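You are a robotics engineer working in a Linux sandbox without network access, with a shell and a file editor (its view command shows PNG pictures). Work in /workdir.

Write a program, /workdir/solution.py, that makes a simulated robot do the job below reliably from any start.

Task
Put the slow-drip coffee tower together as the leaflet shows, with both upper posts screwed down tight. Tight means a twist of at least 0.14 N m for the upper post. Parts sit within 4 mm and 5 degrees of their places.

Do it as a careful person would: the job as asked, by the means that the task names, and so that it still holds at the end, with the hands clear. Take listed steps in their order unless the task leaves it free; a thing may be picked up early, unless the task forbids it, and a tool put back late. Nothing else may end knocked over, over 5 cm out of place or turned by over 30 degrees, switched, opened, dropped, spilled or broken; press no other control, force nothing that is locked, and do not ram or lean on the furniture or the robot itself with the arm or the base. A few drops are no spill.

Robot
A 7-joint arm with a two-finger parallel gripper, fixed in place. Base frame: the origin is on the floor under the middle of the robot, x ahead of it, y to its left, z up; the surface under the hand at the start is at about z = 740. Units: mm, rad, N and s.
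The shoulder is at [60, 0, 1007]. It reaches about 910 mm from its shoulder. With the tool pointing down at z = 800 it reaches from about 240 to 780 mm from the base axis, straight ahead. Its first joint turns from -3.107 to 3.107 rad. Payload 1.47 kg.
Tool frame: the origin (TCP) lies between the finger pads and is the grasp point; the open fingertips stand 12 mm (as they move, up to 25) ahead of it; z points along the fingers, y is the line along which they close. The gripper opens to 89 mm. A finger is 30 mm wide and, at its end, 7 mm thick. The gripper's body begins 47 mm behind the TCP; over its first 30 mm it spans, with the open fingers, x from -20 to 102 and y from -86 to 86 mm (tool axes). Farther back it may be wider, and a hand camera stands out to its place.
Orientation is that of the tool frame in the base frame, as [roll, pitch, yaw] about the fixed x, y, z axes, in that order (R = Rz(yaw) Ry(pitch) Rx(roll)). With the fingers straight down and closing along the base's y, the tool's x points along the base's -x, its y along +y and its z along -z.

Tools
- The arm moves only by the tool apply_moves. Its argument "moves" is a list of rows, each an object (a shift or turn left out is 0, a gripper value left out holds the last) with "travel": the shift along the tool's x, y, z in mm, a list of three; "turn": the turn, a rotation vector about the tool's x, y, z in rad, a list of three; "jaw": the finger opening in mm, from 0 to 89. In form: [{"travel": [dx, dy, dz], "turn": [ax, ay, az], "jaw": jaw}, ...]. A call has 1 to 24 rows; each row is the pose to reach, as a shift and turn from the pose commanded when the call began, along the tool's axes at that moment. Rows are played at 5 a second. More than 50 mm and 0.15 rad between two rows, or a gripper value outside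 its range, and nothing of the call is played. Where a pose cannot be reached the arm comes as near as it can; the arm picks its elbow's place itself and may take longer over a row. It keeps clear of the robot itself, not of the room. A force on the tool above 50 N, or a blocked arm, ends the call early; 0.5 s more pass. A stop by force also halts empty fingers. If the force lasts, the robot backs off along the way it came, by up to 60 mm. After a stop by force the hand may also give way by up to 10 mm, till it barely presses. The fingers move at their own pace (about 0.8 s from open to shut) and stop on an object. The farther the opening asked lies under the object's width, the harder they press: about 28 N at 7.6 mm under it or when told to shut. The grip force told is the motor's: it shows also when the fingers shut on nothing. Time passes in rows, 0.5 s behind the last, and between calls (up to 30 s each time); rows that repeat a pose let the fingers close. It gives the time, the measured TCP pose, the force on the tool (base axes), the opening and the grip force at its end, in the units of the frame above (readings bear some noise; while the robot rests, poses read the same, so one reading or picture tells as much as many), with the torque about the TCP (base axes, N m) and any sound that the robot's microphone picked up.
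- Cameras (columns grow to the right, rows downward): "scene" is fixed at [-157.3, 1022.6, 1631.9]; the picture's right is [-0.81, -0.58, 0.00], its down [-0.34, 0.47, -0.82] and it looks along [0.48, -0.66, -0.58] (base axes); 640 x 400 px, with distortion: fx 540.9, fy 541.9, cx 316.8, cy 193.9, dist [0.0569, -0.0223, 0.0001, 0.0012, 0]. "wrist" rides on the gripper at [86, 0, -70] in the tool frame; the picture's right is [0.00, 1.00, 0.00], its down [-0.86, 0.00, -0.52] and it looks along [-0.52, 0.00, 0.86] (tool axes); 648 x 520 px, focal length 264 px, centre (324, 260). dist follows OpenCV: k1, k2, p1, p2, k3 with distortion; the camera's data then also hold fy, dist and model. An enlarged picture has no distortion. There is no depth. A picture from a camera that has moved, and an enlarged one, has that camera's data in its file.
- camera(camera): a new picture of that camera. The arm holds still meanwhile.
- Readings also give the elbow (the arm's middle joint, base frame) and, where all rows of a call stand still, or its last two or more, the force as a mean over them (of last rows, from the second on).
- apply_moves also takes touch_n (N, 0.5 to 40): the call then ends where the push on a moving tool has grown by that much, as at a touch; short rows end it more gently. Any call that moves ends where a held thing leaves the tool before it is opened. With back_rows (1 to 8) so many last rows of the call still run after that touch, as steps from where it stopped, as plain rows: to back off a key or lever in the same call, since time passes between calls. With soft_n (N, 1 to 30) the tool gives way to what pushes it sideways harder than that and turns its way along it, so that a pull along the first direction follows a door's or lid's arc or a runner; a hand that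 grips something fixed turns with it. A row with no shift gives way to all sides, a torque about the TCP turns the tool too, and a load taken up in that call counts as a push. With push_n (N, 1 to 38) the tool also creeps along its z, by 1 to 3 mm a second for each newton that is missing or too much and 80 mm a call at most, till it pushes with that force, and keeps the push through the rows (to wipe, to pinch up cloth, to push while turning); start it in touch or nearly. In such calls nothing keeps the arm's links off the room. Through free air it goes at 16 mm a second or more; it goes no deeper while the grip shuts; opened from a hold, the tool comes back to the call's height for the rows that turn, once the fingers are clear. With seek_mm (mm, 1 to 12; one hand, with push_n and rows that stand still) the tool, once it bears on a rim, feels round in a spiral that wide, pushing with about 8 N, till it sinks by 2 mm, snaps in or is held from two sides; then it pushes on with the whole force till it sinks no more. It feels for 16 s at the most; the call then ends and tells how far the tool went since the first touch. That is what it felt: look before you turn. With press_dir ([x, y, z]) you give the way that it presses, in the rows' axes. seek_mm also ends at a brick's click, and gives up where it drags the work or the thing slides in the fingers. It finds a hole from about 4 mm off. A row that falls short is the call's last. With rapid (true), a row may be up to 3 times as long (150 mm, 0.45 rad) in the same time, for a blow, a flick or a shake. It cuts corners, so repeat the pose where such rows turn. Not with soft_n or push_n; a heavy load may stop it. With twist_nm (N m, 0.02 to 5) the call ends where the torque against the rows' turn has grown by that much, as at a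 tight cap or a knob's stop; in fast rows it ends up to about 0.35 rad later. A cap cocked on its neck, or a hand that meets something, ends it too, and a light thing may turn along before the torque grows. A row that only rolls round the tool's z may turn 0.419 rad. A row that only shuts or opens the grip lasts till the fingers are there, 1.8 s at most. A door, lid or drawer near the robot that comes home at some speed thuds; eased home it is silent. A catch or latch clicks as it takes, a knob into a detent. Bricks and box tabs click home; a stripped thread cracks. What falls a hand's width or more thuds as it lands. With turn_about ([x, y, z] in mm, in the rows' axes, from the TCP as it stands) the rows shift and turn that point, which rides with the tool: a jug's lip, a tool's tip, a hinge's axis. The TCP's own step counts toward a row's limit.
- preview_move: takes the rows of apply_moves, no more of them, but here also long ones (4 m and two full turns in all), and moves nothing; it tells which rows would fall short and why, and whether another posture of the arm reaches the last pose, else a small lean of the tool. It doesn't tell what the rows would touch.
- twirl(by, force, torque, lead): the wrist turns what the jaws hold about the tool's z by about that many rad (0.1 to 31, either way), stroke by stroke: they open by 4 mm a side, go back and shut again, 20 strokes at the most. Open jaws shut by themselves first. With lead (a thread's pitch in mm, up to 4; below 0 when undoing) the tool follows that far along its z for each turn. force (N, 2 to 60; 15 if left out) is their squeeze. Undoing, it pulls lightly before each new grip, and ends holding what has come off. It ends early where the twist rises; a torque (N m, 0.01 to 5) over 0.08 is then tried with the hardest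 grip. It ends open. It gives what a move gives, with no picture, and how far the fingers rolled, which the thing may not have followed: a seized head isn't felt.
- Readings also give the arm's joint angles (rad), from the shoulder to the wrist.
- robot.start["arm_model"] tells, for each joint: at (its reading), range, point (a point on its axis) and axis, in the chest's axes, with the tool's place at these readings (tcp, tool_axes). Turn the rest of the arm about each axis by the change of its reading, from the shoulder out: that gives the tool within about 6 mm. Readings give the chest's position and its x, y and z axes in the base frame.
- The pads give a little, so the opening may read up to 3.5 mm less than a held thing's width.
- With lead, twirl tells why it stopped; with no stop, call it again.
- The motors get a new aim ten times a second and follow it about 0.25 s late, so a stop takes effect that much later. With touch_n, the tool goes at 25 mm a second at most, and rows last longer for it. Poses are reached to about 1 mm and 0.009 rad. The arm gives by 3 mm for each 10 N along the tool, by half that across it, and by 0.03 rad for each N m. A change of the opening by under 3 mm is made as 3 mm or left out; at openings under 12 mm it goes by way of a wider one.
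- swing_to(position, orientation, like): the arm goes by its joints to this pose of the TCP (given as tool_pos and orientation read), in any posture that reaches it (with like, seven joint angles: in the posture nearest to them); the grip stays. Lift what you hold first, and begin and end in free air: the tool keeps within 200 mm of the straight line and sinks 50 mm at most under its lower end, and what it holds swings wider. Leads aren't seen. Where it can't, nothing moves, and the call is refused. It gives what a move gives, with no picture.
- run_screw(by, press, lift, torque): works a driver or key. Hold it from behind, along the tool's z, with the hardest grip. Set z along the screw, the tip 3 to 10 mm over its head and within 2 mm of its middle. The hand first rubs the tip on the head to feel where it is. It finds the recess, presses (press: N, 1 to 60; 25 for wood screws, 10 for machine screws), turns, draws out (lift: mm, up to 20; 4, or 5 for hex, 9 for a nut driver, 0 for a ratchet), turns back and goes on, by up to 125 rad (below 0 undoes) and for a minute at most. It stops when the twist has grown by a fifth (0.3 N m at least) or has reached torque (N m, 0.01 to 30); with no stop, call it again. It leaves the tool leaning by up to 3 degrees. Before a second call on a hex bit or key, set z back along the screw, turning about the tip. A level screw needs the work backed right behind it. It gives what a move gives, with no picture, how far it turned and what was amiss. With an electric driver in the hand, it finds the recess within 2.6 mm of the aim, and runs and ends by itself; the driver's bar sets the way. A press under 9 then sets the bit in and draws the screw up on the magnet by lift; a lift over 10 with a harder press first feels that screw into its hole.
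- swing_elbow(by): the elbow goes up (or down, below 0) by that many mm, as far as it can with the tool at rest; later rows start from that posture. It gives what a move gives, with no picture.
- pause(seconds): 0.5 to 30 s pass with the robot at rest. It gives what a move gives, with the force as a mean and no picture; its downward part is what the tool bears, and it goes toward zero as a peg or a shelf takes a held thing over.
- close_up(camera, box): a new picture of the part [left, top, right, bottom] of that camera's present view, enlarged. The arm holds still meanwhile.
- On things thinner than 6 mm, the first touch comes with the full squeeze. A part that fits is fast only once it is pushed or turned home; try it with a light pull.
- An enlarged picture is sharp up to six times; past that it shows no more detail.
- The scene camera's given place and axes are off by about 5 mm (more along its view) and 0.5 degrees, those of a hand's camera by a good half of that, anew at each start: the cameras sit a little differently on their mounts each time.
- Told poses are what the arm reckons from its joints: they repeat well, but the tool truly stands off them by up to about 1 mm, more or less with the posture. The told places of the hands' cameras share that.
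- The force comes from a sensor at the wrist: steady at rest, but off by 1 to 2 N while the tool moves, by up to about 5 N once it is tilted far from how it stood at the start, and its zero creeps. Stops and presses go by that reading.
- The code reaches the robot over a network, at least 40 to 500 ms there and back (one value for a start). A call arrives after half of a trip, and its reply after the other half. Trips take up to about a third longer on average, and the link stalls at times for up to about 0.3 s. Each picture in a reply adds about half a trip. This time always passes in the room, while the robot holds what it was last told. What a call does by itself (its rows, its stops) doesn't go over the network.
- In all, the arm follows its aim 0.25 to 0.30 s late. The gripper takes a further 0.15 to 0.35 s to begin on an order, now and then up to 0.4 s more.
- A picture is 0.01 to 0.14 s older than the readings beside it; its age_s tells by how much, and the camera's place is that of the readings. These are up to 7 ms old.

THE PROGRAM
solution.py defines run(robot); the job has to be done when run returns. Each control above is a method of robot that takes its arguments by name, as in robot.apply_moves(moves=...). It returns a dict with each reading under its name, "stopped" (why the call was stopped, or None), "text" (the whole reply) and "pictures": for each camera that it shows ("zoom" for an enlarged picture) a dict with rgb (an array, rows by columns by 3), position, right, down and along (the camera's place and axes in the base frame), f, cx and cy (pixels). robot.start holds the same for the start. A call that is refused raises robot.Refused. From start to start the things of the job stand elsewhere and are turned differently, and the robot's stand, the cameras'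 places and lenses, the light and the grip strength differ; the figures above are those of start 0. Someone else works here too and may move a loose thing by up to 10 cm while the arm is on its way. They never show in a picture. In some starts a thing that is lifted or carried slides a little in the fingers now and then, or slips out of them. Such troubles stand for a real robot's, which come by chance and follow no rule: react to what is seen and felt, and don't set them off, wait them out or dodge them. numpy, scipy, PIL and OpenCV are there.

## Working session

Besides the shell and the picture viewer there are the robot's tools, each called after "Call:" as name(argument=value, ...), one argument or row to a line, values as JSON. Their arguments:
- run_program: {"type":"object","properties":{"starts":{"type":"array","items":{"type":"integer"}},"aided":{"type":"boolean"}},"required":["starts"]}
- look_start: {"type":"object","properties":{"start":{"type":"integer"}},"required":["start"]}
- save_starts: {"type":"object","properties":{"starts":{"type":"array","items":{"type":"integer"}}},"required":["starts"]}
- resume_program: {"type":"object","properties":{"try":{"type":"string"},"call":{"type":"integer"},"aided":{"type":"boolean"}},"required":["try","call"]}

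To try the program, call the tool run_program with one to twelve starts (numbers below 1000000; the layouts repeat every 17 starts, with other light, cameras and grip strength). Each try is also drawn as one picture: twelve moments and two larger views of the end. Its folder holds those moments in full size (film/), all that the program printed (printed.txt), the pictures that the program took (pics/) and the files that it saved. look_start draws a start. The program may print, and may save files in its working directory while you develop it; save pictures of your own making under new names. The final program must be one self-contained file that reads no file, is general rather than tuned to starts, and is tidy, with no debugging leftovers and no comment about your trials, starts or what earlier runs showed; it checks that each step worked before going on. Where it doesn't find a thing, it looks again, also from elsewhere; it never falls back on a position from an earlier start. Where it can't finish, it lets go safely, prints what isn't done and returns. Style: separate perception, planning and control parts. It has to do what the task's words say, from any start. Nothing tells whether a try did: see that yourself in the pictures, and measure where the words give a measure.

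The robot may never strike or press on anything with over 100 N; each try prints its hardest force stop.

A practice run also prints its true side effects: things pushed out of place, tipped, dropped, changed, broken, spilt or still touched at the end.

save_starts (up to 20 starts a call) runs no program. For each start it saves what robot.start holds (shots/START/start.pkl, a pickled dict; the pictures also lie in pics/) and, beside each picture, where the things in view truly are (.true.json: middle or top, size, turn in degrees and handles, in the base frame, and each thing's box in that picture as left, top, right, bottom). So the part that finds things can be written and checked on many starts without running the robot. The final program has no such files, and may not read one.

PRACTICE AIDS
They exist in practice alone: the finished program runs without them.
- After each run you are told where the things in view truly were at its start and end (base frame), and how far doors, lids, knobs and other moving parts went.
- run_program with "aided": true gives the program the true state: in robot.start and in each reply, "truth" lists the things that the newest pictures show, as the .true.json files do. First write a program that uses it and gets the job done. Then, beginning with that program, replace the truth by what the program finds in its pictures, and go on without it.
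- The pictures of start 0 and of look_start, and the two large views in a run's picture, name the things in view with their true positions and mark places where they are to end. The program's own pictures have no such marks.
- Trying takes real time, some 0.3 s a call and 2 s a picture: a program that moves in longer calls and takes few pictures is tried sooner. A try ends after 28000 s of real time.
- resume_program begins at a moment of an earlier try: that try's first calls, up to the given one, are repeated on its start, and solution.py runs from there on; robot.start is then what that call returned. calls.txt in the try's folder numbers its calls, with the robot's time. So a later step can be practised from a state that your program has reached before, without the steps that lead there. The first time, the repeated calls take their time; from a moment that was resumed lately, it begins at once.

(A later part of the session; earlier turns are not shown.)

```bash
cd /workdir && ls && wc -l src/*.py debug.py && cat build.py && cat src/1_geometry.py src/2_kit.py
```

```text
build.py
data
debug.py
dev.py
devlib.py
exp.py
fitdev.py
geo
mont.py
pics
runs
shots
solution.py
src
start0
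t1.py
t10.py
t11.py
t12.py
t13.py
t14.py
t2.py
t3.py
t4.py
t5.py
t6.py
t7.py
t8.py
t9.py
t_cal.py
t_fing.py
t_geo.py
tmp
  227 src/1_geometry.py
  153 src/2_kit.py
  244 src/3_vision.py
  217 src/4_scene.py
  315 src/5_planning.py
  129 src/6_control.py
  391 src/7_job.py
   96 debug.py
 1772 total
import glob,sys
s=''.join(open(f).read() for f in sorted(glob.glob('/workdir/src/[0-9]_*.py')))
for extra in sys.argv[1:]: s+=open(extra).read()
open('/workdir/solution.py','w').write(s); print(len(s.splitlines()),'lines')
"""Assembles the slow-drip coffee tower.

Sections: geometry, the kit, perception, planning, control, the job.
Units are mm, rad and N. A pose is a 4 x 4 matrix, in the base frame unless said otherwise.
"""
from dataclasses import dataclass
from functools import cache, cached_property
from itertools import product

import cv2
import numpy as np
from scipy import ndimage
from scipy.spatial.transform import Rotation

# ======================================================================================
# Geometry
# ======================================================================================

X, Y, UP = np.eye(3)


def unit(v):
    return v / (np.linalg.norm(v, axis=-1, keepdims=True) + 1e-12)


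def rotation(vector):
    return cv2.Rodrigues(np.asarray(vector, float))[0]


def turn_of(matrix):
    return Rotation.from_matrix(matrix[:3, :3]).as_rotvec()


def pose(position=(0, 0, 0), axes=np.eye(3)):
    result = np.eye(4)
    result[:3, :3], result[:3, 3] = axes, position
    return result


def tool_pose(reply):
    return pose(reply["tool_pos"], Rotation.from_euler("xyz", reply["orientation"]).as_matrix())


def inverse(frame):
    return pose(-frame[:3, 3] @ frame[:3, :3], frame[:3, :3].T)


def turned(vector):
    return pose(axes=rotation(vector))


def shifted(frame, by):
    return pose(frame[:3, 3] + by, frame[:3, :3])


def between(start, end, share):
    """The pose that share of the way from start to end."""
    turn = rotation(share * turn_of(end @ inverse(start)))
    return pose(start[:3, 3] + share * (end - start)[:3, 3], turn @ start[:3, :3])


def apply(frame, points):
    return points @ frame[:3, :3].T + frame[:3, 3]


def angle_between(a, b):
    return float(np.arccos(np.clip(unit(a) @ unit(b), -1, 1)))


def axes_along(axis):
    """The smallest rotation that takes z to the given axis."""
    hinge = np.cross(UP, axis)
    return rotation((unit(hinge) if hinge.any() else X) * angle_between(UP, axis))


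def level(angle):
    return np.array([np.cos(angle), np.sin(angle), 0.0])


def heading(vector):
    return float(np.arctan2(vector[1], vector[0]))


def spread(low, high, step):
    """Evenly spaced values from low to high, both included, at most a step apart."""
    return np.linspace(low, high, int(np.ceil((high - low) / step)) + 1)


def lattice(*values):
    return np.stack(np.meshgrid(*values, indexing="ij"), -1).reshape(-1, len(values))


def circle(radius, z, step):
    """Points on a circle round the z axis, with the direction outward and the tangent at each."""
    angles = np.linspace(0, 2 * np.pi, max(10, int(2 * np.pi * radius / step)), endpoint=False)
    outward = np.c_[np.cos(angles), np.sin(angles), 0 * angles]
    return radius * outward + z * UP, outward, np.cross(UP, outward)


class Lathe:
    """A turned solid, given by its (radius, height) profile, which runs anticlockwise."""

    CELL, MARGIN, CREASE = 0.25, 12.0, np.radians(35)

    def __init__(self, profile, at=(0, 0, 0), clear=False):
        self.profile, self.at, self.clear = np.array(profile, float), np.array(at, float), clear
        self.ahead = np.roll(self.profile, -1, 0)
        self.normals = unit(self.ahead - self.profile)[:, ::-1] * [1, -1]
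        self.low = np.array([0, self.profile[:, 1].min() - self.MARGIN])
        self.high = self.profile.max(0) + self.MARGIN
        cells = lattice(*(np.arange(a, b + self.CELL, self.CELL) for a, b in zip(self.low, self.high)))
        distance, inside = np.full(len(cells), np.inf), np.zeros(len(cells), bool)
        for a, b in zip(self.profile, self.ahead):
            if a[0] or b[0]:
                t = np.clip((cells - a) @ (b - a) / ((b - a) @ (b - a)), 0, 1)
                distance = np.minimum(distance, np.linalg.norm(cells - a - t[:, None] * (b - a), axis=1))
                if a[1] != b[1]:
                    t = (cells[:, 1] + 1e-6 - a[1]) / (b[1] - a[1])
                    inside ^= (t >= 0) & (t < 1) & (cells[:, 0] < a[0] + t * (b[0] - a[0]))
        self.table = np.where(inside, -distance, distance).reshape(len(np.unique(cells[:, 0])), -1)

    def distance(self, points):
        """Signed distance from the surface."""
        local = points - self.at
        radius, z = np.hypot(local[..., 0], local[..., 1]), local[..., 2]
        near_radius, near_z = np.minimum(radius, self.high[0]), np.clip(z, self.low[1], self.high[1])
        cell = (near_radius / self.CELL + 0.5).astype(int), ((near_z - self.low[1]) / self.CELL + 0.5).astype(int)
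        return self.table[cell] + 0.8 * np.hypot(radius - near_radius, z - near_z)

    def surface(self, step):
        rings = [a + t * (b - a) for a, b in zip(self.profile, self.ahead) if a[0] or b[0]
                 for t in spread(0, 1, step / np.linalg.norm(b - a))[:-1]]
        return np.vstack([circle(radius, z, step)[0] for radius, z in rings]) + self.at

    def edges(self, eye, step):
        """Contours and creases as seen from the eye: points, tangents, and whether each is a contour."""
        eye = eye - self.at
        found = []
        for (radius, z), (next_radius, next_z), before, after in zip(
                self.profile, self.ahead, np.roll(self.normals, 1, 0), self.normals):
            if radius == 0:
                continue
            points, outward, tangents = circle(radius, z, step)
            sight = np.c_[outward @ eye - radius, np.full(len(points), eye[2] - z)]
            contour = (sight @ before) * (sight @ after) < 0
            keep = contour | (before @ after < np.cos(self.CREASE))
            found.append((points[keep], tangents[keep], contour[keep]))
            if abs(after[0]) < 1e-6:
                continue
            cosine = (radius - after[1] * (eye[2] - z) / after[0]) / (np.hypot(*eye[:2]) + 1e-9)
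            for side in (-1, 1) if abs(cosine) < 1 else ():
                out = level(heading(eye) + side * np.arccos(cosine))
                start, run = radius * out + z * UP, (next_radius - radius) * out + (next_z - z) * UP
                count = int(np.ceil(np.linalg.norm(np.cross(run, unit(eye - start))) / step))
                t = (np.arange(count)[:, None] + 0.5) / max(count, 1)
                found.append((start + t * run, np.tile(unit(run), (count, 1)), np.ones(count, bool)))
        points, tangents, contour = map(np.concatenate, zip(*found))
        return points + self.at, tangents, contour


class Block:
    """A box between two corners; its top face may show round holes, given as (x, y, radius)."""

    clear = False

    def __init__(self, low, high, holes=()):
        self.low, self.high, self.holes = np.array(low, float), np.array(high, float), holes

    def distance(self, points):
        beyond = np.maximum(self.low - points, points - self.high)
        return np.linalg.norm(np.maximum(beyond, 0), axis=-1) + np.minimum(beyond.max(-1), 0)

    def surface(self, step):
        points = lattice(*(spread(a, b, step) for a, b in zip(self.low, self.high)))
        return points[((points == self.low) | (points == self.high)).any(1)]

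    def edges(self, eye, step):
        found = []
        facing = eye < self.low, eye > self.high
        for along, first, second in product(range(3), range(2), range(2)):
            i, j = (along + 1) % 3, (along + 2) % 3
            if facing[first][i] or facing[second][j]:
                values = spread(self.low[along], self.high[along], 2 * step)[1:-1]
                points = np.zeros((len(values), 3))
                points[:, along] = values
                points[:, i], points[:, j] = (self.low, self.high)[first][i], (self.low, self.high)[second][j]
                contour = np.full(len(values), facing[first][i] != facing[second][j])
                found.append((points, np.tile(np.eye(3)[along], (len(values), 1)), contour))
        for x, y, radius in self.holes:
            points, _, tangents = circle(radius, self.high[2], step / 2)
            found.append((points + [x, y, 0], tangents, np.ones(len(points), bool)))
        return tuple(map(np.concatenate, zip(*found)))


class Shape:
    """A rigid union of solids."""

    def __init__(self, *solids, step=3.0):
        self.solids = solids
        self.pieces = [solid.surface(step) for solid in solids]
        self.points = np.vstack(self.pieces)
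        self.middle = (self.points.min(0) + self.points.max(0)) / 2
        self.radius = np.linalg.norm(self.points - self.middle, axis=1).max()

    def distance(self, points):
        return np.min([solid.distance(points) for solid in self.solids], 0)

    def hides(self, points, eye, glass_too=False):
        """Which points have one of the solids between them and the eye."""
        rays = unit(eye - points)
        nearest = np.maximum(((self.middle - points) * rays).sum(1) - self.radius, 0)
        steps = np.r_[0.8, 1.6, np.arange(2.8, min(2 * self.radius, 130), 2.5)]
        samples = points[:, None] + (nearest[:, None] + steps)[..., None] * rays[:, None]
        hidden = np.zeros(len(points), bool)
        for solid in self.solids:
            if glass_too or not solid.clear:
                hidden |= solid.distance(samples).min(1) < -0.25
        return hidden

    def edges(self, eye, step):
        """The edges that show from the eye: points, tangents, and how plainly each should show."""
        points, tangents, contour = map(np.concatenate, zip(*(s.edges(eye, step) for s in self.solids)))
        weights = np.where(contour, 1.0, 0.5) * ~self.hides(points, eye)
        if any(solid.clear for solid in self.solids):
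            weights *= np.where(self.hides(points, eye, glass_too=True), 0.4, 1.0)
        keep = weights > 0
        return points[keep], tangents[keep], weights[keep]


# ======================================================================================
# The kit and the hand
# ======================================================================================

PLATE, LOWER_POST, UPPER_POST, STUD, SHELF_THICKNESS = 12.0, 86.0, 86.0, 20.0, 8.0
LOWER_SHELF_TOP = LOWER_POST + SHELF_THICKNESS
UPPER_SHELF_TOP = LOWER_SHELF_TOP + UPPER_POST + SHELF_THICKNESS
POST_PITCH, BREWER_PITCH = 108.0, 45.0
BOARD_TOP, RAIL_TOP, HOLDER_TOP = 10.0, 18.0, 28.0
HOLDERS, PEG = [(0, -73), (85, -73), (85, -143)], (-85, -73)    # on a board, from the middle of its shelf


@dataclass(frozen=True, eq=False)
class Kind:
    """A kind of part. Its frame lies in the middle of its foot, with z up its axis."""

    name: str
    shape: Shape
    colour: str
    grips: tuple = ()               # where the fingers may take it: (width, from this height, to this height)
    entry: float = 0.0              # how far it and its seat overlap once it is home
    round: bool = True
    spout: bool = False
    rests: tuple = (0, BOARD_TOP)   # how high above the table its foot may be when it stands upright


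def lathe(*profile, clear=False):
    return Shape(Lathe(profile, clear=clear), step=2.0)


def spouted(name, shape, colour, grips, spout):
    return Kind(name, shape, colour, grips, spout, spout=True, rests=(0, BOARD_TOP, HOLDER_TOP - spout))


def post_profile(radius, foot, shoulder):
    top = shoulder + STUD
    return [(0, foot), (radius, foot), (radius, shoulder), (4, shoulder), (4, top - 2.5), (2.7, top), (0, top)]


def in_pairs(profile, pitch):
    return [Lathe(profile, side * pitch * X) for side in (-1, 1)]


def base_solids():
    ring = [(23, PLATE), (28, PLATE), (28, PLATE + 6), (24.5, PLATE + 6), (23, PLATE + 4)]
    return [Block((-129.7, -49.7, 0.5), (129.7, 49.7, PLATE - 0.5)),
            *in_pairs(post_profile(9, PLATE, LOWER_POST), POST_PITCH), *in_pairs(ring, BREWER_PITCH)]


def shelf_shape():
    holes = [(side * x, 0, radius) for side in (-1, 1) for x, radius in ((POST_PITCH, 4.75), (BREWER_PITCH, 6.5))]
    return Shape(Block((-125, -25, 0), (125, 25, SHELF_THICKNESS), holes))


def board_shape(hand):
    """A parts board with its rails and holders; its frame lies on the table under the middle of its shelf."""
    holder = [(6.5, BOARD_TOP), (12, BOARD_TOP), (12, HOLDER_TOP), (6.5, HOLDER_TOP)]
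    return Shape(Block((-130, -248, 0), (130, 32, BOARD_TOP)),
                 *(Block((x - 4, -28, BOARD_TOP), (x + 4, 28, RAIL_TOP)) for x in (-80, 80)),
                 *(Lathe(holder, (hand * x, y, 0)) for x, y in HOLDERS))


BASE = Kind("base", Shape(*base_solids()), "slate", round=False, rests=(0,))
STAND = Kind("stand", Shape(*in_pairs(post_profile(10, LOWER_SHELF_TOP, LOWER_SHELF_TOP + UPPER_POST), POST_PITCH),
                            *base_solids()), "slate", round=False, rests=(0,))
BOARDS = {Kind("board", board_shape(hand), "wood", round=False, rests=(0,)): hand for hand in (-1, 1)}
SHELF = Kind("shelf", shelf_shape(), "walnut", ((50, 0, SHELF_THICKNESS),), STUD, round=False,
             rests=(0, BOARD_TOP, RAIL_TOP))
POST = Kind("post", lathe(*post_profile(10, 0, UPPER_POST)), "walnut", ((20, 40, UPPER_POST),), 12)
SERVER = Kind("server", lathe((0, 0), (22, 0), (22, 6.5), (27, 11), (27, 45), (24, 45), (24, 11), (0, 11), clear=True),
              "glass", ((54, 11, 45),), 6)
FUNNEL = Kind("funnel", lathe((5, 0), (21, 0), (23, 2.5), (23, 7), (28, 7), (28, 18), (5, 4)),
              "white", ((56, 7, 18),), 7)
SPREADER = Kind("spreader", lathe((0, 0), (17, 0), (18, 1.5), (18, 5), (6, 5), (6, 25), (5, 26), (0, 26)),
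                "steel", ((12, 5, 25),), 12)
FINIAL = Kind("finial", lathe((5.5, 0), (10, 0), (10, 14), (7.6, 20), (2, 25), (0, 25), (0, 13), (4.5, 13), (4.5, 1.5)),
              "brass", ((20, 0, 14),), 12)
LID = Kind("lid", lathe((0, 0), (13.8, 0), (16, 3), (16, 7), (21, 7), (21, 10), (13, 13), (6, 13), (7.5, 16), (7.5, 26),
                        (5.5, 28), (0, 28)), "walnut", ((15, 16, 26),), 7)
CYLINDER = spouted("cylinder", Shape(
    Lathe([(0, 0), (4, 0), (6, 3), (6, 16), (22, 16), (22, 68), (19, 68), (19, 19), (0, 19)], clear=True),
    Lathe([(0, 19), (19, 19), (19, 56), (0, 56)]), step=2.0), "grounds", ((44, 16, 68),), 16)
VALVE = spouted("valve", lathe((0, 0), (4, 0), (6, 3), (6, 16), (12, 16), (12.3, 34), (8, 34), (6.5, 32), (6.5, 21),
                               (0, 21)), "brass", ((24.6, 18, 34),), 16)
GLOBE = spouted("globe", lathe((0, 0), (4, 0), (6, 3), (6, 12), (12, 12), (21, 19), (26, 28), (27.5, 38), (25, 48),
                               (20, 56), (20, 68), (17, 68), (17, 55), (24, 38), (10, 15), (0, 15)),
                "teal", ((40, 56, 68), (55, 30, 44)), 12)
PARTS = (SHELF, POST, GLOBE, FUNNEL, LID, CYLINDER, SERVER, SPREADER, VALVE, FINIAL)    # the plainest to see first


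@dataclass(frozen=True, eq=False)
class Step:
    """One part of the leaflet: where its foot goes in the base's frame, and the step whose part bears it."""

    kind: Kind
    along: float
    height: float
    support: "Step" = None


def leaflet():
    """The steps in the leaflet's order."""
    def pair(kind, pitch, height, supports=(None, None)):
        return [Step(kind, side * pitch, height, support) for side, support in zip((-1, 1), supports)]

    servers = pair(SERVER, BREWER_PITCH, PLATE)
    funnels = pair(FUNNEL, BREWER_PITCH, PLATE + 45 - FUNNEL.entry, servers)
    lower_shelf = [Step(SHELF, 0, LOWER_POST)]
    posts = pair(POST, POST_PITCH, LOWER_SHELF_TOP)
    cylinders = pair(CYLINDER, BREWER_PITCH, LOWER_SHELF_TOP - CYLINDER.entry, 2 * lower_shelf)
    spreaders = pair(SPREADER, BREWER_PITCH, cylinders[0].height + 56, cylinders)
    upper_shelf = [Step(SHELF, 0, LOWER_SHELF_TOP + UPPER_POST)]
    valves = pair(VALVE, BREWER_PITCH, UPPER_SHELF_TOP - VALVE.entry, 2 * upper_shelf)
    finials = pair(FINIAL, POST_PITCH, UPPER_SHELF_TOP, posts)
    globes = pair(GLOBE, BREWER_PITCH, valves[0].height + 34 - GLOBE.entry, valves)
    lids = pair(LID, BREWER_PITCH, globes[0].height + 68 - LID.entry, globes)
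    return servers + funnels + lower_shelf + posts + cylinders + spreaders + upper_shelf + valves + finials + globes + lids


WIDEST_OPENING = 89.0


def fingertip(opening):
    """How far the fingertips stand ahead of the TCP: each finger swings on a 55 mm link."""
    return np.sqrt(55.0 ** 2 - (opening / 2 - 9) ** 2) - 30


def finger_blocks(opening):
    """Plate, backing and knuckle of both fingers, in the tool frame."""
    layers = [(15, 0, 7, -40, 0), (8, 7, 14, -42, -8.3), (13, 2, 26, -62, -38)]
    tip, blocks = fingertip(opening), []
    for side, (half, inner, outer, back, front) in product((-1, 1), layers):
        near, far = sorted(side * (opening / 2 + y) for y in (inner, outer))
        blocks.append(Block((-half, near, tip + back), (half, far, tip + front)))
    return blocks


def body_blocks(opening):
    """Linkage, palm, housing, camera with its strut, connector and wrist, in the tool frame."""
    links = 58 + 29 * opening / WIDEST_OPENING
    return [Block((-14, -links, -95), (14, links, -42)), Block((-24, -46, -75), (24, 46, -46)),
            Block((-41, -54, -140), (41, 54, -62)), Block((68, -17, -100), (108, 17, -54)),
            Block((30, -17, -135), (95, 17, -82)), Block((-62, -22, -115), (-35, 22, -76)),
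            Block((-50, -50, -215), (50, 50, -135))]


@cache
def hand_points(*openings):
    """Points on the hand, with its fingers at each of these openings."""
    return np.vstack([block.surface(3.0) for opening in openings for block in finger_blocks(opening)]
                     + [block.surface(8.0) for block in body_blocks(max(openings))])
```

```bash
cd /workdir && cat src/3_vision.py src/4_scene.py
```

```text
# ======================================================================================
# Perception: pictures, and fitting shapes to them
# ======================================================================================

OPPONENTS = np.float32([[0, 1.5, 0], [1, -1.5, -1], [0, 0, 1]]) / 2    # light to brightness, redness, blueness
COLOURS = {                                                             # the ranges of those three, beside the table's
    "wood": [(-0.55, 0.5), (-0.17, 0.2), (-0.15, 0.1)], "glass": [(-0.5, 0.4), (-0.3, 0.1), (-0.15, 0.1)],
    "white": [(0.05, 2), (-0.45, -0.1), (0.13, 0.45)], "steel": [(-0.6, 2), (-0.45, -0.08), (0.14, 0.45)],
    "slate": [(-2, -0.45), (-0.42, -0.1), (0.18, 0.45)], "grounds": [(-1.5, -0.35), (-0.15, 0.08), (0.06, 0.26)],
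    "walnut": [(-1.5, -0.3), (0.03, 0.33), (-0.08, 0.2)], "teal": [(-2, 0.3), (-2, -0.33), (0, 0.6)],
    "brass": [(-2, 2), (-0.4, 0.7), (-2, -0.2)]}


@dataclass(eq=False)
class Thing:
    """Something that has been found, with how well the pictures bore it out."""

    kind: Kind
    frame: np.ndarray
    score: float = 0.0

    @property
    def middle(self):
        return apply(self.frame, self.kind.shape.middle)

    @property
    def axis(self):
        return self.frame[:3, 2]

    @property
    def points(self):
        return apply(self.frame, self.kind.shape.points)

    @property
    def probes(self):
        """A few points on the upper half."""
        points = self.points[::len(self.kind.shape.points) // 80]
        return points[points[:, 2] >= np.median(points[:, 2])]

    @property
    def pieces(self):
        return [apply(self.frame, piece[::3]) for piece in self.kind.shape.pieces]

    def distance(self, points):
        return self.kind.shape.distance(apply(inverse(self.frame), points))

    def hides(self, points, eye, glass_too=False):
        local, eye = apply(inverse(self.frame), points), apply(inverse(self.frame), eye)
        shape, hidden = self.kind.shape, np.zeros(len(points), bool)
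        rays, offsets = unit(eye - local), shape.middle - local
        passing = (np.linalg.norm(np.cross(offsets, rays), axis=1) < shape.radius) & (
            (offsets * rays).sum(1) > -shape.radius)
        if passing.any():
            hidden[passing] = shape.hides(local[passing], eye, glass_too)
        return hidden


def camera_pose(picture):
    left, _, right = np.linalg.svd(np.c_[picture["right"], picture["down"], picture["along"]])
    return pose(picture["position"], left @ right)


def sample(image, pixels):
    pixels = pixels.astype(np.float32)
    return cv2.remap(image, pixels[..., 0], pixels[..., 1], cv2.INTER_LINEAR, borderMode=cv2.BORDER_REPLICATE)


class Sight:
    """Where things fall in a picture of the hand camera, and which of them show."""

    def __init__(self, frame, focal, centre, size, tool, opening):
        self.focal, self.centre, self.size, self.tool, self.opening = focal, centre, size, tool, opening
        self.stand_at(frame)

    def stand_at(self, frame):
        self.frame, self.eye = frame, frame[:3, 3]
        self.unmasked = np.ones(self.size[::-1], np.uint8)
        for block in finger_blocks(self.opening) + body_blocks(self.opening)[:2]:
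            self.paint_out(self.unmasked, apply(self.tool, lattice(*zip(block.low - 0.8, block.high + 0.8))))

    def paint_out(self, image, points):
        cv2.fillConvexPoly(image, cv2.convexHull(self.project(points).astype(np.int32)), 0)

    def mask(self, thing):
        for piece in thing.pieces:
            self.paint_out(self.unmasked, thing.middle + 1.05 * (piece - thing.middle))

    def depth(self, points):
        return (points - self.eye) @ self.frame[:3, 2]

    def project(self, points):
        local = (points - self.eye) @ self.frame[:3, :3]
        return self.centre + self.focal * local[..., :2] / np.maximum(local[..., 2:], 5)

    def cells(self, pixels):
        """Row and column indices, kept inside the picture."""
        whole = np.clip(pixels + 0.5, 0, self.size - 1).astype(int)
        return whole[..., 1], whole[..., 0]

    def shows(self, points, others=()):
        pixels = self.project(points)
        shown = ((pixels > 4) & (pixels < self.size - 5)).all(-1) & (self.unmasked[self.cells(pixels)] > 0)
        for other in others:
            shown[shown] = ~other.hides(points[shown], self.eye)
        return shown

    def outline(self, thing, count, others=()):
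        """About so many points on the thing's edges that should show: points, tangents and weights."""
        shape = thing.kind.shape
        step = max(8 * shape.radius / count, 2.5 * self.depth(thing.middle) / self.focal)
        points, tangents, weights = shape.edges(apply(inverse(thing.frame), self.eye), step)
        points, tangents = apply(thing.frame, points), tangents @ thing.frame[:3, :3].T
        shown = self.shows(points, others)
        return points[shown], tangents[shown], weights[shown]


class View(Sight):
    """A picture from the hand camera; scale is its pixels per mm at the spot that it was aimed at."""

    def __init__(self, picture, mount, correction, opening, aim):
        self.told, self.aim, self.tints = camera_pose(picture), aim, {}
        self.light = cv2.GaussianBlur((picture["rgb"].astype(np.float32) + 20) ** 2, (0, 0), 0.8)
        super().__init__(self.told @ correction, picture["f"], np.array([picture["cx"], picture["cy"]]) - 0.5,
                         np.array(self.light.shape[1::-1]), self.told @ inverse(mount), opening)
        self.scale = self.focal / self.depth(aim)

    @cached_property
    def tones(self):
        return np.log(self.light) @ OPPONENTS

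    def tint(self, colour, table_tone):
        """How much each pixel looks like that colour, from 0 to 1."""
        if colour not in self.tints:
            tones, (low, high) = self.tones - table_tone, np.float32(COLOURS[colour]).T
            tint = np.clip(np.minimum(tones - low, high - tones) / np.float32([0.2, 0.06, 0.06]) + 0.5, 0, 1).min(2)
            if colour == "glass":
                redness, around = cv2.blur(np.minimum(tones[..., 1], 0.05), (5, 5)), int(75 * self.scale)
                dip = cv2.morphologyEx(redness, cv2.MORPH_BLACKHAT, np.ones((around, around), np.uint8))
                tint *= np.clip((dip - 0.02) / 0.06, 0, 1)
            self.tints = {colour: tint * self.unmasked}
        return self.tints[colour]

    @cached_property
    def grain(self):
        """The direction of the edges near each pixel as a complex number of twice its angle, up to 1 in size."""
        slope = (cv2.Sobel(self.tones, -1, 1, 0) + 1j * cv2.Sobel(self.tones, -1, 0, 1)) / 8
        moments = np.dstack([(slope ** 2).sum(2).real, (slope ** 2).sum(2).imag, (np.abs(slope) ** 2).sum(2)])
        along, across, energy = cv2.split(cv2.GaussianBlur(moments, (0, 0), max(1.0, 0.9 * self.scale)))
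        return -(along + 1j * across) / (energy + 0.0004 / max(1.0, self.scale)) * self.unmasked

    def offsets(self, points, tangents, reach):
        """Seeks an edge within reach of each point: the way across, how far off in mm, and how sure that is."""
        if not len(points):
            return np.zeros((0, 3)), np.zeros(0), np.zeros(0)
        across, pixels = unit(np.cross(tangents, points - self.eye)), self.project(points)
        along = unit(self.project(points + 0.1 * tangents) - pixels)
        normal = along[:, ::-1] * [1, -1]
        scale = ((self.project(points + 0.1 * across) - pixels) * normal).sum(1) / 0.1
        span = max(reach * np.median(np.abs(scale)), 2.0)
        steps = np.arange(-np.ceil(span) - 2, np.ceil(span) + 2.1, 0.5)
        line = pixels[:, None] + steps[:, None] * normal[:, None]
        light = sum(sample(self.light, line + beside * along[:, None]) for beside in (-2, 0, 2))
        tones = light / light.mean(1, keepdims=True) @ OPPONENTS
        slope, steps = np.linalg.norm(tones[:, 4:] - tones[:, :-4], axis=2), steps[3:-3]
        before, here, after = slope[:, :-2], slope[:, 1:-1], slope[:, 2:]
        sure = here ** 2 / (here ** 2 + 0.04 ** 2) * ((here > before) & (here >= after))
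        best = np.arange(len(points)), (sure * here ** 0.25 * np.exp(-2 * (steps / span) ** 2)).argmax(1)
        between = (before - after)[best] / np.minimum((before - 2 * here + after)[best], -1e-9)
        return across, (steps[best[1]] + 0.25 * np.clip(between, -1, 1)) / scale, sure[best]


def robust_step(slopes, offsets, weights, reach, stiffness, strain):
    """The change that best explains the offsets, against springs of the given stiffness and present strain."""
    change = np.zeros(len(strain))
    for _ in range(4):
        trust = weights / (1 + (3 * (offsets - slopes @ change) / reach) ** 2)
        change = np.linalg.solve((slopes.T * trust) @ slopes + stiffness,
                                 (slopes.T * trust) @ offsets - stiffness @ strain)
    return change


def leeway(shift=(20, 20, 20), turn=(0.5, 0.5, 0.5), axes=np.eye(3)):
    """The stiffness that holds a fit to its first guess, from how far it may shift and turn along these axes."""
    both = np.kron(np.eye(2), axes)
    return both @ np.diag(np.r_[shift, turn] ** -2.0) @ both.T


FREE = leeway()
STANDING = leeway(turn=(1e-4, 1e-4, 0.5))
RESTING = leeway((20, 20, 0.2), (1e-4, 1e-4, 0.5))
FIXED = leeway((0.3, 0.3, 0.3), (1e-4, 1e-4, 1e-4))


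def refine(guess, views, stiffness=FREE, others=(), reaches=(3, 2, 1.5, 1)):
    """Moves a thing until its edges lie on those in the pictures; its score is the share of them that then do."""
    thing = Thing(guess.kind, guess.frame)
    for reach in reaches:
        rows = []
        for view in views:
            points, tangents, weights = view.outline(thing, 120, others)
            across, offsets, sure = view.offsets(points, tangents, reach)
            blur = max(0.35, 0.7 * view.depth(thing.middle) / view.focal)
            rows.append((np.c_[across, np.cross(points - thing.middle, across)], offsets, sure, weights,
                         np.full(len(points), blur)))
        slopes, offsets, sure, weights, blur = map(np.concatenate, zip(*rows))
        strain = np.r_[thing.middle - guess.middle, turn_of(thing.frame @ inverse(guess.frame))]
        change = robust_step(slopes, offsets, 0.1 * sure * weights / blur ** 2, reach, stiffness, strain)
        thing.frame = pose(thing.middle + change[:3], rotation(change[3:])) @ shifted(thing.frame, -thing.middle)
        close = np.exp(-0.5 * ((offsets - slopes @ change) / blur) ** 2)
        thing.score = float((weights * sure * close).sum() / (weights.sum() + 10))
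    return thing


def sweep(guess, views, shifts, others=(), tints=None):
    """Tries a thing at all these shifts and gives the best; tints are the views' maps of its colour."""
    total, weight = np.zeros(len(shifts)), 5.0
    inside = guess.points[::max(1, len(guess.kind.shape.points) // 30)]
    for index, view in enumerate(views):
        points, tangents, weights = view.outline(guess, 40, others)
        pixels = view.project(points)
        direction = unit(view.project(points + 0.1 * tangents) - pixels) @ [1, -1j]
        moves = (view.project(guess.middle + shifts) - view.project(guess.middle))[:, None]
        total += (view.grain[view.cells(pixels + moves)] @ (weights * direction ** 2).astype(np.complex64)).real
        if tints:
            total += 0.5 * weights.sum() * tints[index][view.cells(view.project(inside) + moves)].mean(1)
        weight += weights.sum()
    return Thing(guess.kind, shifted(guess.frame, shifts[total.argmax()]), total.max() / weight)


def refit_in_hand(held, view):
    """Where a held thing is now: about where it was, unless the picture shows that it has slid or turned."""
    axes, grip = view.tool[:3, :3], view.tool[:3, 3] + fingertip(view.opening) / 2 * view.tool[:3, 2]
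    fit = refine(held, [view], leeway((0.7, 0.5, 0.7), (0.005, 0.03, 0.005), axes), (), (3, 2, 1, 0.7))
    shifts, guesses = lattice(spread(-12, 12, 1.2), [0], spread(-2, 2, 2)) @ axes.T, []
    for pitch, slide in product(np.arange(-4, 5) * 0.12, np.arange(-10, 21, 5)):
        frame = pose(grip + slide * axes[:, 2], rotation(pitch * axes[:, 1])) @ shifted(held.frame, -grip)
        guesses.append(sweep(Thing(held.kind, frame), [view], shifts))
    guesses.sort(key=lambda guess: -guess.score)
    loose = leeway((5, 0.5, 5), (0.005, 0.2, 0.005), axes)
    slid = max((refine(guess, [view], loose, (), (3, 2, 1.5, 1, 0.7)) for guess in [fit] + guesses[:3]),
               key=lambda thing: thing.score)
    return slid if slid.score > fit.score + 0.06 else fit


# ======================================================================================
# Perception: finding things on the table
# ======================================================================================

NOMINAL_TABLE = 740.0
NEIGHBOURS_HEIGHT = 125.0               # furniture beside the table is taken to rise so far above it
LEAFLET_SLOPE, LEAFLET_HEIGHT = 1.5, 260.0
FOUND, PLAINLY_FOUND = 0.40, 0.55       # scores of a fit
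CLOSE_REACHES = (4, 3, 2, 1, 0.7)
PLAN_CELL = 4.5
FLOOR_PLAN = PLAN_CELL * lattice(np.arange(-20, 240), np.arange(-170, 220), [0.0]).reshape(260, 390, 3)


def best_of(things):
    return max(things, key=lambda thing: thing.score)


def disc(radius):
    return cv2.getStructuringElement(cv2.MORPH_ELLIPSE, (2 * round(radius) + 1,) * 2)


def all_round(tilt, step):
    """Rotations that tilt the z axis so far, in directions about a step apart."""
    count = max(1, int(np.ceil(2 * np.pi * np.sin(tilt) / step - 0.01)))
    return [axes_along(np.sin(tilt) * level(2 * np.pi * k / count) + np.cos(tilt) * UP) for k in range(count)]


@cache
def attitudes_of(kind):
    """The ways in which a thing may lie, in groups, each with how likely it is."""
    if not kind.round:
        return [([rotation(yaw * UP) for yaw in np.arange(0, np.pi, 0.04)], 1.0)]
    groups = {(0,): 1.0, (15, 30): 0.3, (45, 60, 75, 90, 105): 0.25, (125, 150, 180): 0.1}
    return [([axes for tilt in tilts for axes in all_round(np.radians(tilt), 0.27)], odds) for tilts, odds in groups.items()]


def stood_up(thing, foot):
    """The thing set upright on the spot, with its foot at that height."""
    axes = np.eye(3) if thing.kind.round else rotation(heading(thing.frame[:3, 0]) * UP)
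    offset = axes @ thing.kind.shape.middle
    return Thing(thing.kind, pose([*(thing.middle - offset)[:2], foot], axes))


def measure(thing, views, others):
    """A thing refitted from close views, upright if it is nearly so; None if one of them doesn't show it there."""
    if not views:
        return None
    seen = refine(thing, views, FREE if thing.kind.round else STANDING, others, CLOSE_REACHES)
    if seen.axis[2] > np.cos(0.05):
        upright = pose(seen.frame[:3, 3], axes_along(seen.axis).T @ seen.frame[:3, :3])
        seen = refine(Thing(seen.kind, upright), views, STANDING, others, CLOSE_REACHES[-2:])
    scores = [refine(seen, [view], FIXED, others, (1,)).score for view in views]
    return seen if seen.score > FOUND and min(scores) > 0.7 * FOUND else None


def calibrate(base, views, felt_height=None):
    """Finds how the camera sits on its mount, and the base's pose, from pictures of the base from all round."""
    base, correction, stiffness = Thing(base.kind, base.frame), np.eye(4), 1e-3 * np.eye(10)
    if felt_height:
        base.frame, stiffness[2, 2] = stood_up(base, felt_height).frame, 1e9
    for reach in (9, 6, 4, 3, 2, 1.5, 1, 1):
        rows = []
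        for view in views:
            view.stand_at(view.told @ correction)
            points, tangents, weights = view.outline(base, 300)
            across, offsets, sure = view.offsets(points, tangents, reach)
            rows.append((np.c_[across, np.cross(points - base.middle, across)[:, 2], -across @ view.frame[:3, :3],
                               np.cross(across, points - view.eye) @ view.frame[:3, :3]], offsets, sure * weights))
        slopes, offsets, weights = map(np.concatenate, zip(*rows))
        change = robust_step(slopes, offsets, weights, reach, stiffness, np.zeros(10))
        base.frame = pose(base.frame[:3, 3] + change[:3], rotation(change[3] * UP) @ base.frame[:3, :3])
        correction = correction @ pose(change[4:7], rotation(change[7:]))
    for view in views:
        view.stand_at(view.told @ correction)
    return base, correction


class Table:
    """The table top as the views show it, and the search for things on it."""

    def __init__(self, views):
        self.height, self.refuted = NOMINAL_TABLE, []
        ahead = FLOOR_PLAN[(np.abs(np.linalg.norm(FLOOR_PLAN, axis=2) - 550) < 130)] + self.height * UP
        tones = np.vstack([view.tones[view.cells(view.project(ahead[view.shows(ahead)]))] for view in views])
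        self.tone = np.median(tones[tones[:, 0] > np.percentile(tones[:, 0], 90) - 0.4], 0)
        self.trace(views)

    def plan_of(self, colour, views, height=0.0, area=None, others=()):
        """The colour's share in each cell of the floor plan at that height, and how many views show the cell."""
        area = np.ones(FLOOR_PLAN.shape[:2], bool) if area is None else area
        points = FLOOR_PLAN[area] + (self.height + height) * UP
        share, count = np.zeros((2, *area.shape), np.float32)
        for view in views:
            tint, shown = view.tint(colour, self.tone).copy(), view.shows(points)
            for other in others:
                for piece in other.pieces:
                    view.paint_out(tint, piece)
            share[area] += tint[view.cells(view.project(points))] * shown
            count[area] += shown
        return share / np.maximum(count, 1), count

    def trace(self, views):
        """Outlines the table top, and the leaflet that stands at its back."""
        wood = cv2.morphologyEx(np.uint8(self.plan_of("wood", views)[0] > 0.7), cv2.MORPH_OPEN, disc(2))
        outline = max(cv2.findContours(wood, cv2.RETR_EXTERNAL, cv2.CHAIN_APPROX_SIMPLE)[0], key=cv2.contourArea)
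        hull = cv2.approxPolyDP(cv2.convexHull(outline), 1.0, True)
        self.top = cv2.fillConvexPoly(np.zeros_like(wood), hull, 1) > 0
        corners = FLOOR_PLAN[hull[:, 0, 1], hull[:, 0, 0]]
        sides = np.roll(corners, -1, 0) - corners
        front = np.argmax(np.linalg.norm(sides, axis=1) / np.linalg.norm(corners + sides / 2, axis=1))
        self.back = unit(np.cross(sides[front], UP))
        self.back *= np.sign(self.back @ corners[front])
        robot = np.int32([[np.argmin(np.abs(FLOOR_PLAN[0, :, 1])) + k, 0] for k in (-60, 60)])[:, None]
        free = cv2.fillConvexPoly(np.zeros_like(wood), cv2.convexHull(np.vstack([hull, robot])), 1)
        self.surroundings = NEIGHBOURS_HEIGHT * (1.0 - cv2.dilate(free, disc(2)))
        paper = cv2.morphologyEx(np.uint8(self.plan_of("steel", views)[0] > 0.5), cv2.MORPH_CLOSE, disc(2))
        depth, side = FLOOR_PLAN @ self.back, FLOOR_PLAN @ np.cross(UP, self.back)
        for blob in cv2.findContours(paper, cv2.RETR_EXTERNAL, cv2.CHAIN_APPROX_NONE)[0]:
            cells = blob[:, 0, 1], blob[:, 0, 0]
            if np.ptp(side[cells]) > 100 and depth[cells].min() > corners[front] @ self.back + 250:
                ramp = np.clip(LEAFLET_SLOPE * (depth - depth[cells].min() + 6), 0, LEAFLET_HEIGHT)
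                ramp *= (side > side[cells].min() - 15) & (side < side[cells].max() + 15)
                self.surroundings = np.maximum(self.surroundings, ramp)

    def zones(self):
        """Circles, as (middle, radius), that together cover the table as far as the arm reaches."""
        cells = FLOOR_PLAN[self.top & (self.surroundings < 15) & (np.linalg.norm(FLOOR_PLAN, axis=2) < 880)]
        strips = np.array_split(cells[np.argsort(cells @ np.cross(UP, self.back))], 4)
        halves = [half for strip in strips for half in np.array_split(strip[np.argsort(strip @ self.back)], 2)]
        return [(half.mean(0), 200) for half in halves]

    def seeds(self, kind, views, others, count):
        """The likeliest spots for a thing of that kind by its colour, each with its votes."""
        size = min(kind.shape.radius, 28 if kind.round else np.inf) / PLAN_CELL
        area, votes = self.top & (self.surroundings < 15), np.zeros(self.top.shape, np.float32)
        for height in {kind.shape.middle[2] * kind.round + 5, 15}:
            share, seen = self.plan_of(kind.colour, views, height, area, others)
            votes = np.maximum(votes, cv2.GaussianBlur(share ** 2 * np.minimum(seen / 2, 1), (0, 0), 0.45 * size))
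        peaks = (votes == cv2.dilate(votes, disc(0.6 * size))) & (votes > 0.02)
        return sorted(zip(FLOOR_PLAN[peaks], votes[peaks]), key=lambda seed: -seed[1])[:count]

    def search(self, kind, spot, views, attitudes, others):
        """The best fit near a spot, from first guesses in these attitudes."""
        floor = spot[2] - 4 if spot[2] > self.height + 25 else self.height
        spot, span = np.r_[spot[:2], floor + 20], 8 + 0.22 * kind.shape.radius
        others = [other for other in others if other.distance(spot) < 150]
        views = sorted(views, key=lambda view: np.linalg.norm(view.aim - spot) - 1e4 * view.shows(spot[None])[0])[:4]
        step = max(2.5, 1.8 / np.mean([view.scale for view in views]), span / 12)
        tints, guesses = [view.tint(kind.colour, self.tone) for view in views], []
        for axes in attitudes:
            rests = kind.rests if axes[2, 2] > 0.999 else (0, 3.5, 7, 10, 14, 18)
            guess = Thing(kind, pose(axes=axes))
            guess.frame = shifted(guess.frame, [*(spot - guess.middle)[:2], floor - guess.points[:, 2].min()])
            shifts = lattice(spread(-span, span, step), spread(-span, span, step), rests)
            guesses.append(sweep(guess, views, shifts, others if len(attitudes) == 1 else (), tints))
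        guesses.sort(key=lambda guess: -guess.score)
        fits = [refine(guess, views, FREE if kind.round else STANDING, others, (1.5 * step, step, 1.5, 1))
                for guess in guesses[:4] if guess.score > 0.8 * guesses[0].score]
        return best_of([self.judged(self.settled(fit, views, others), views, others) for fit in fits])

    def settled(self, fit, views, others):
        """The fit, or the thing upright on what is under it where the pictures bear that out about as well."""
        options = [fit]
        for rest in fit.kind.rests:
            if fit.axis[2] > 0.97 and abs(fit.frame[2, 3] - self.height - rest) < 5:
                options.append(refine(stood_up(fit, self.height + rest), views, RESTING, others, (2, 1)))
                options[-1].score += 0.04
        return best_of(options)

    def judged(self, fit, views, others):
        """The fit, marked down where its colour is wrong, it was barely seen or it could not lie so."""
        inside = fit.points[::7]
        shown = [view.shows(inside, others) for view in views]
        shares = [view.tint(fit.kind.colour, self.tone)[view.cells(view.project(inside))][seen]
                  for view, seen in zip(views, shown)]
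        fit.score *= min(1.0, 0.4 + 2 * np.concatenate(shares + [[0]]).mean())
        gaps = [fit.points[:, 2] - self.height] + [other.distance(fit.points) for other in others]
        doubts = [sum(seen.mean() > 0.3 for seen in shown) < 2,
                  fit.kind.round and min(gap.min() for gap in gaps) > 3,
                  any(np.mean(gap < -2.5) > 0.03 for gap in gaps),
                  any(np.linalg.norm(other.middle - fit.middle) < 12 for other in others)]
        doubts += [other.kind is fit.kind and np.abs(other.points - fit.points).mean() < 3 for other in self.refuted]
        fit.score *= 0.65 ** sum(doubts)
        return fit

    def find(self, kind, wanted, views, others, hints=()):
        """Up to so many things of that kind, apart from those that are known; the hints are tried first."""
        seeds = self.seeds(kind, views, [other for other in others if other.kind not in BOARDS], 2 * wanted + 4)
        seeds = [(hint, 1.0) for hint in hints] + seeds
        found = []
        for (spot, _), (attitudes, _) in sorted(product(seeds, attitudes_of(kind)), key=lambda at: -at[0][1] * at[1][1]):
            plain = [thing for thing in found if thing.score > PLAINLY_FOUND]
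            if len(plain) >= wanted:
                break
            if not any(np.linalg.norm((thing.middle - spot)[:2]) < kind.shape.radius * 0.7 for thing in plain):
                fit = self.search(kind, spot, views, attitudes, others)
                rivals = [thing for thing in found if np.mean(thing.distance(fit.points) < 1.5) > 0.1]
                if fit.score > max([FOUND] + [rival.score for rival in rivals]):
                    found = [thing for thing in found if thing not in rivals] + [fit]
        return sorted(found, key=lambda thing: -thing.score)[:wanted]

    def confirm(self, thing, views, others):
        """The thing as these views show it: refitted, as it was if they hardly show it, or None if it is gone."""
        views = [view for view in views if view.shows(thing.probes, others).mean() > 0.4]
        views = sorted(views, key=lambda view: np.linalg.norm(view.aim - thing.middle))[:4]
        if len(views) < 2:
            return thing
        fit = refine(thing, views, STANDING if thing.axis[2] > 0.9999 or not thing.kind.round else FREE, others)
        return fit if fit.score > FOUND else None

    def board_under(self, shelf, views):
        """The parts board that a shelf lies on."""
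        along = shelf.frame[:3, 0] * np.sign(shelf.frame[:3, 1] @ self.back)
        frame = pose([*shelf.frame[:2, 3], self.height], rotation(heading(along) * UP))
        return best_of([refine(Thing(kind, frame), views, RESTING, [shelf]) for kind in BOARDS])
```

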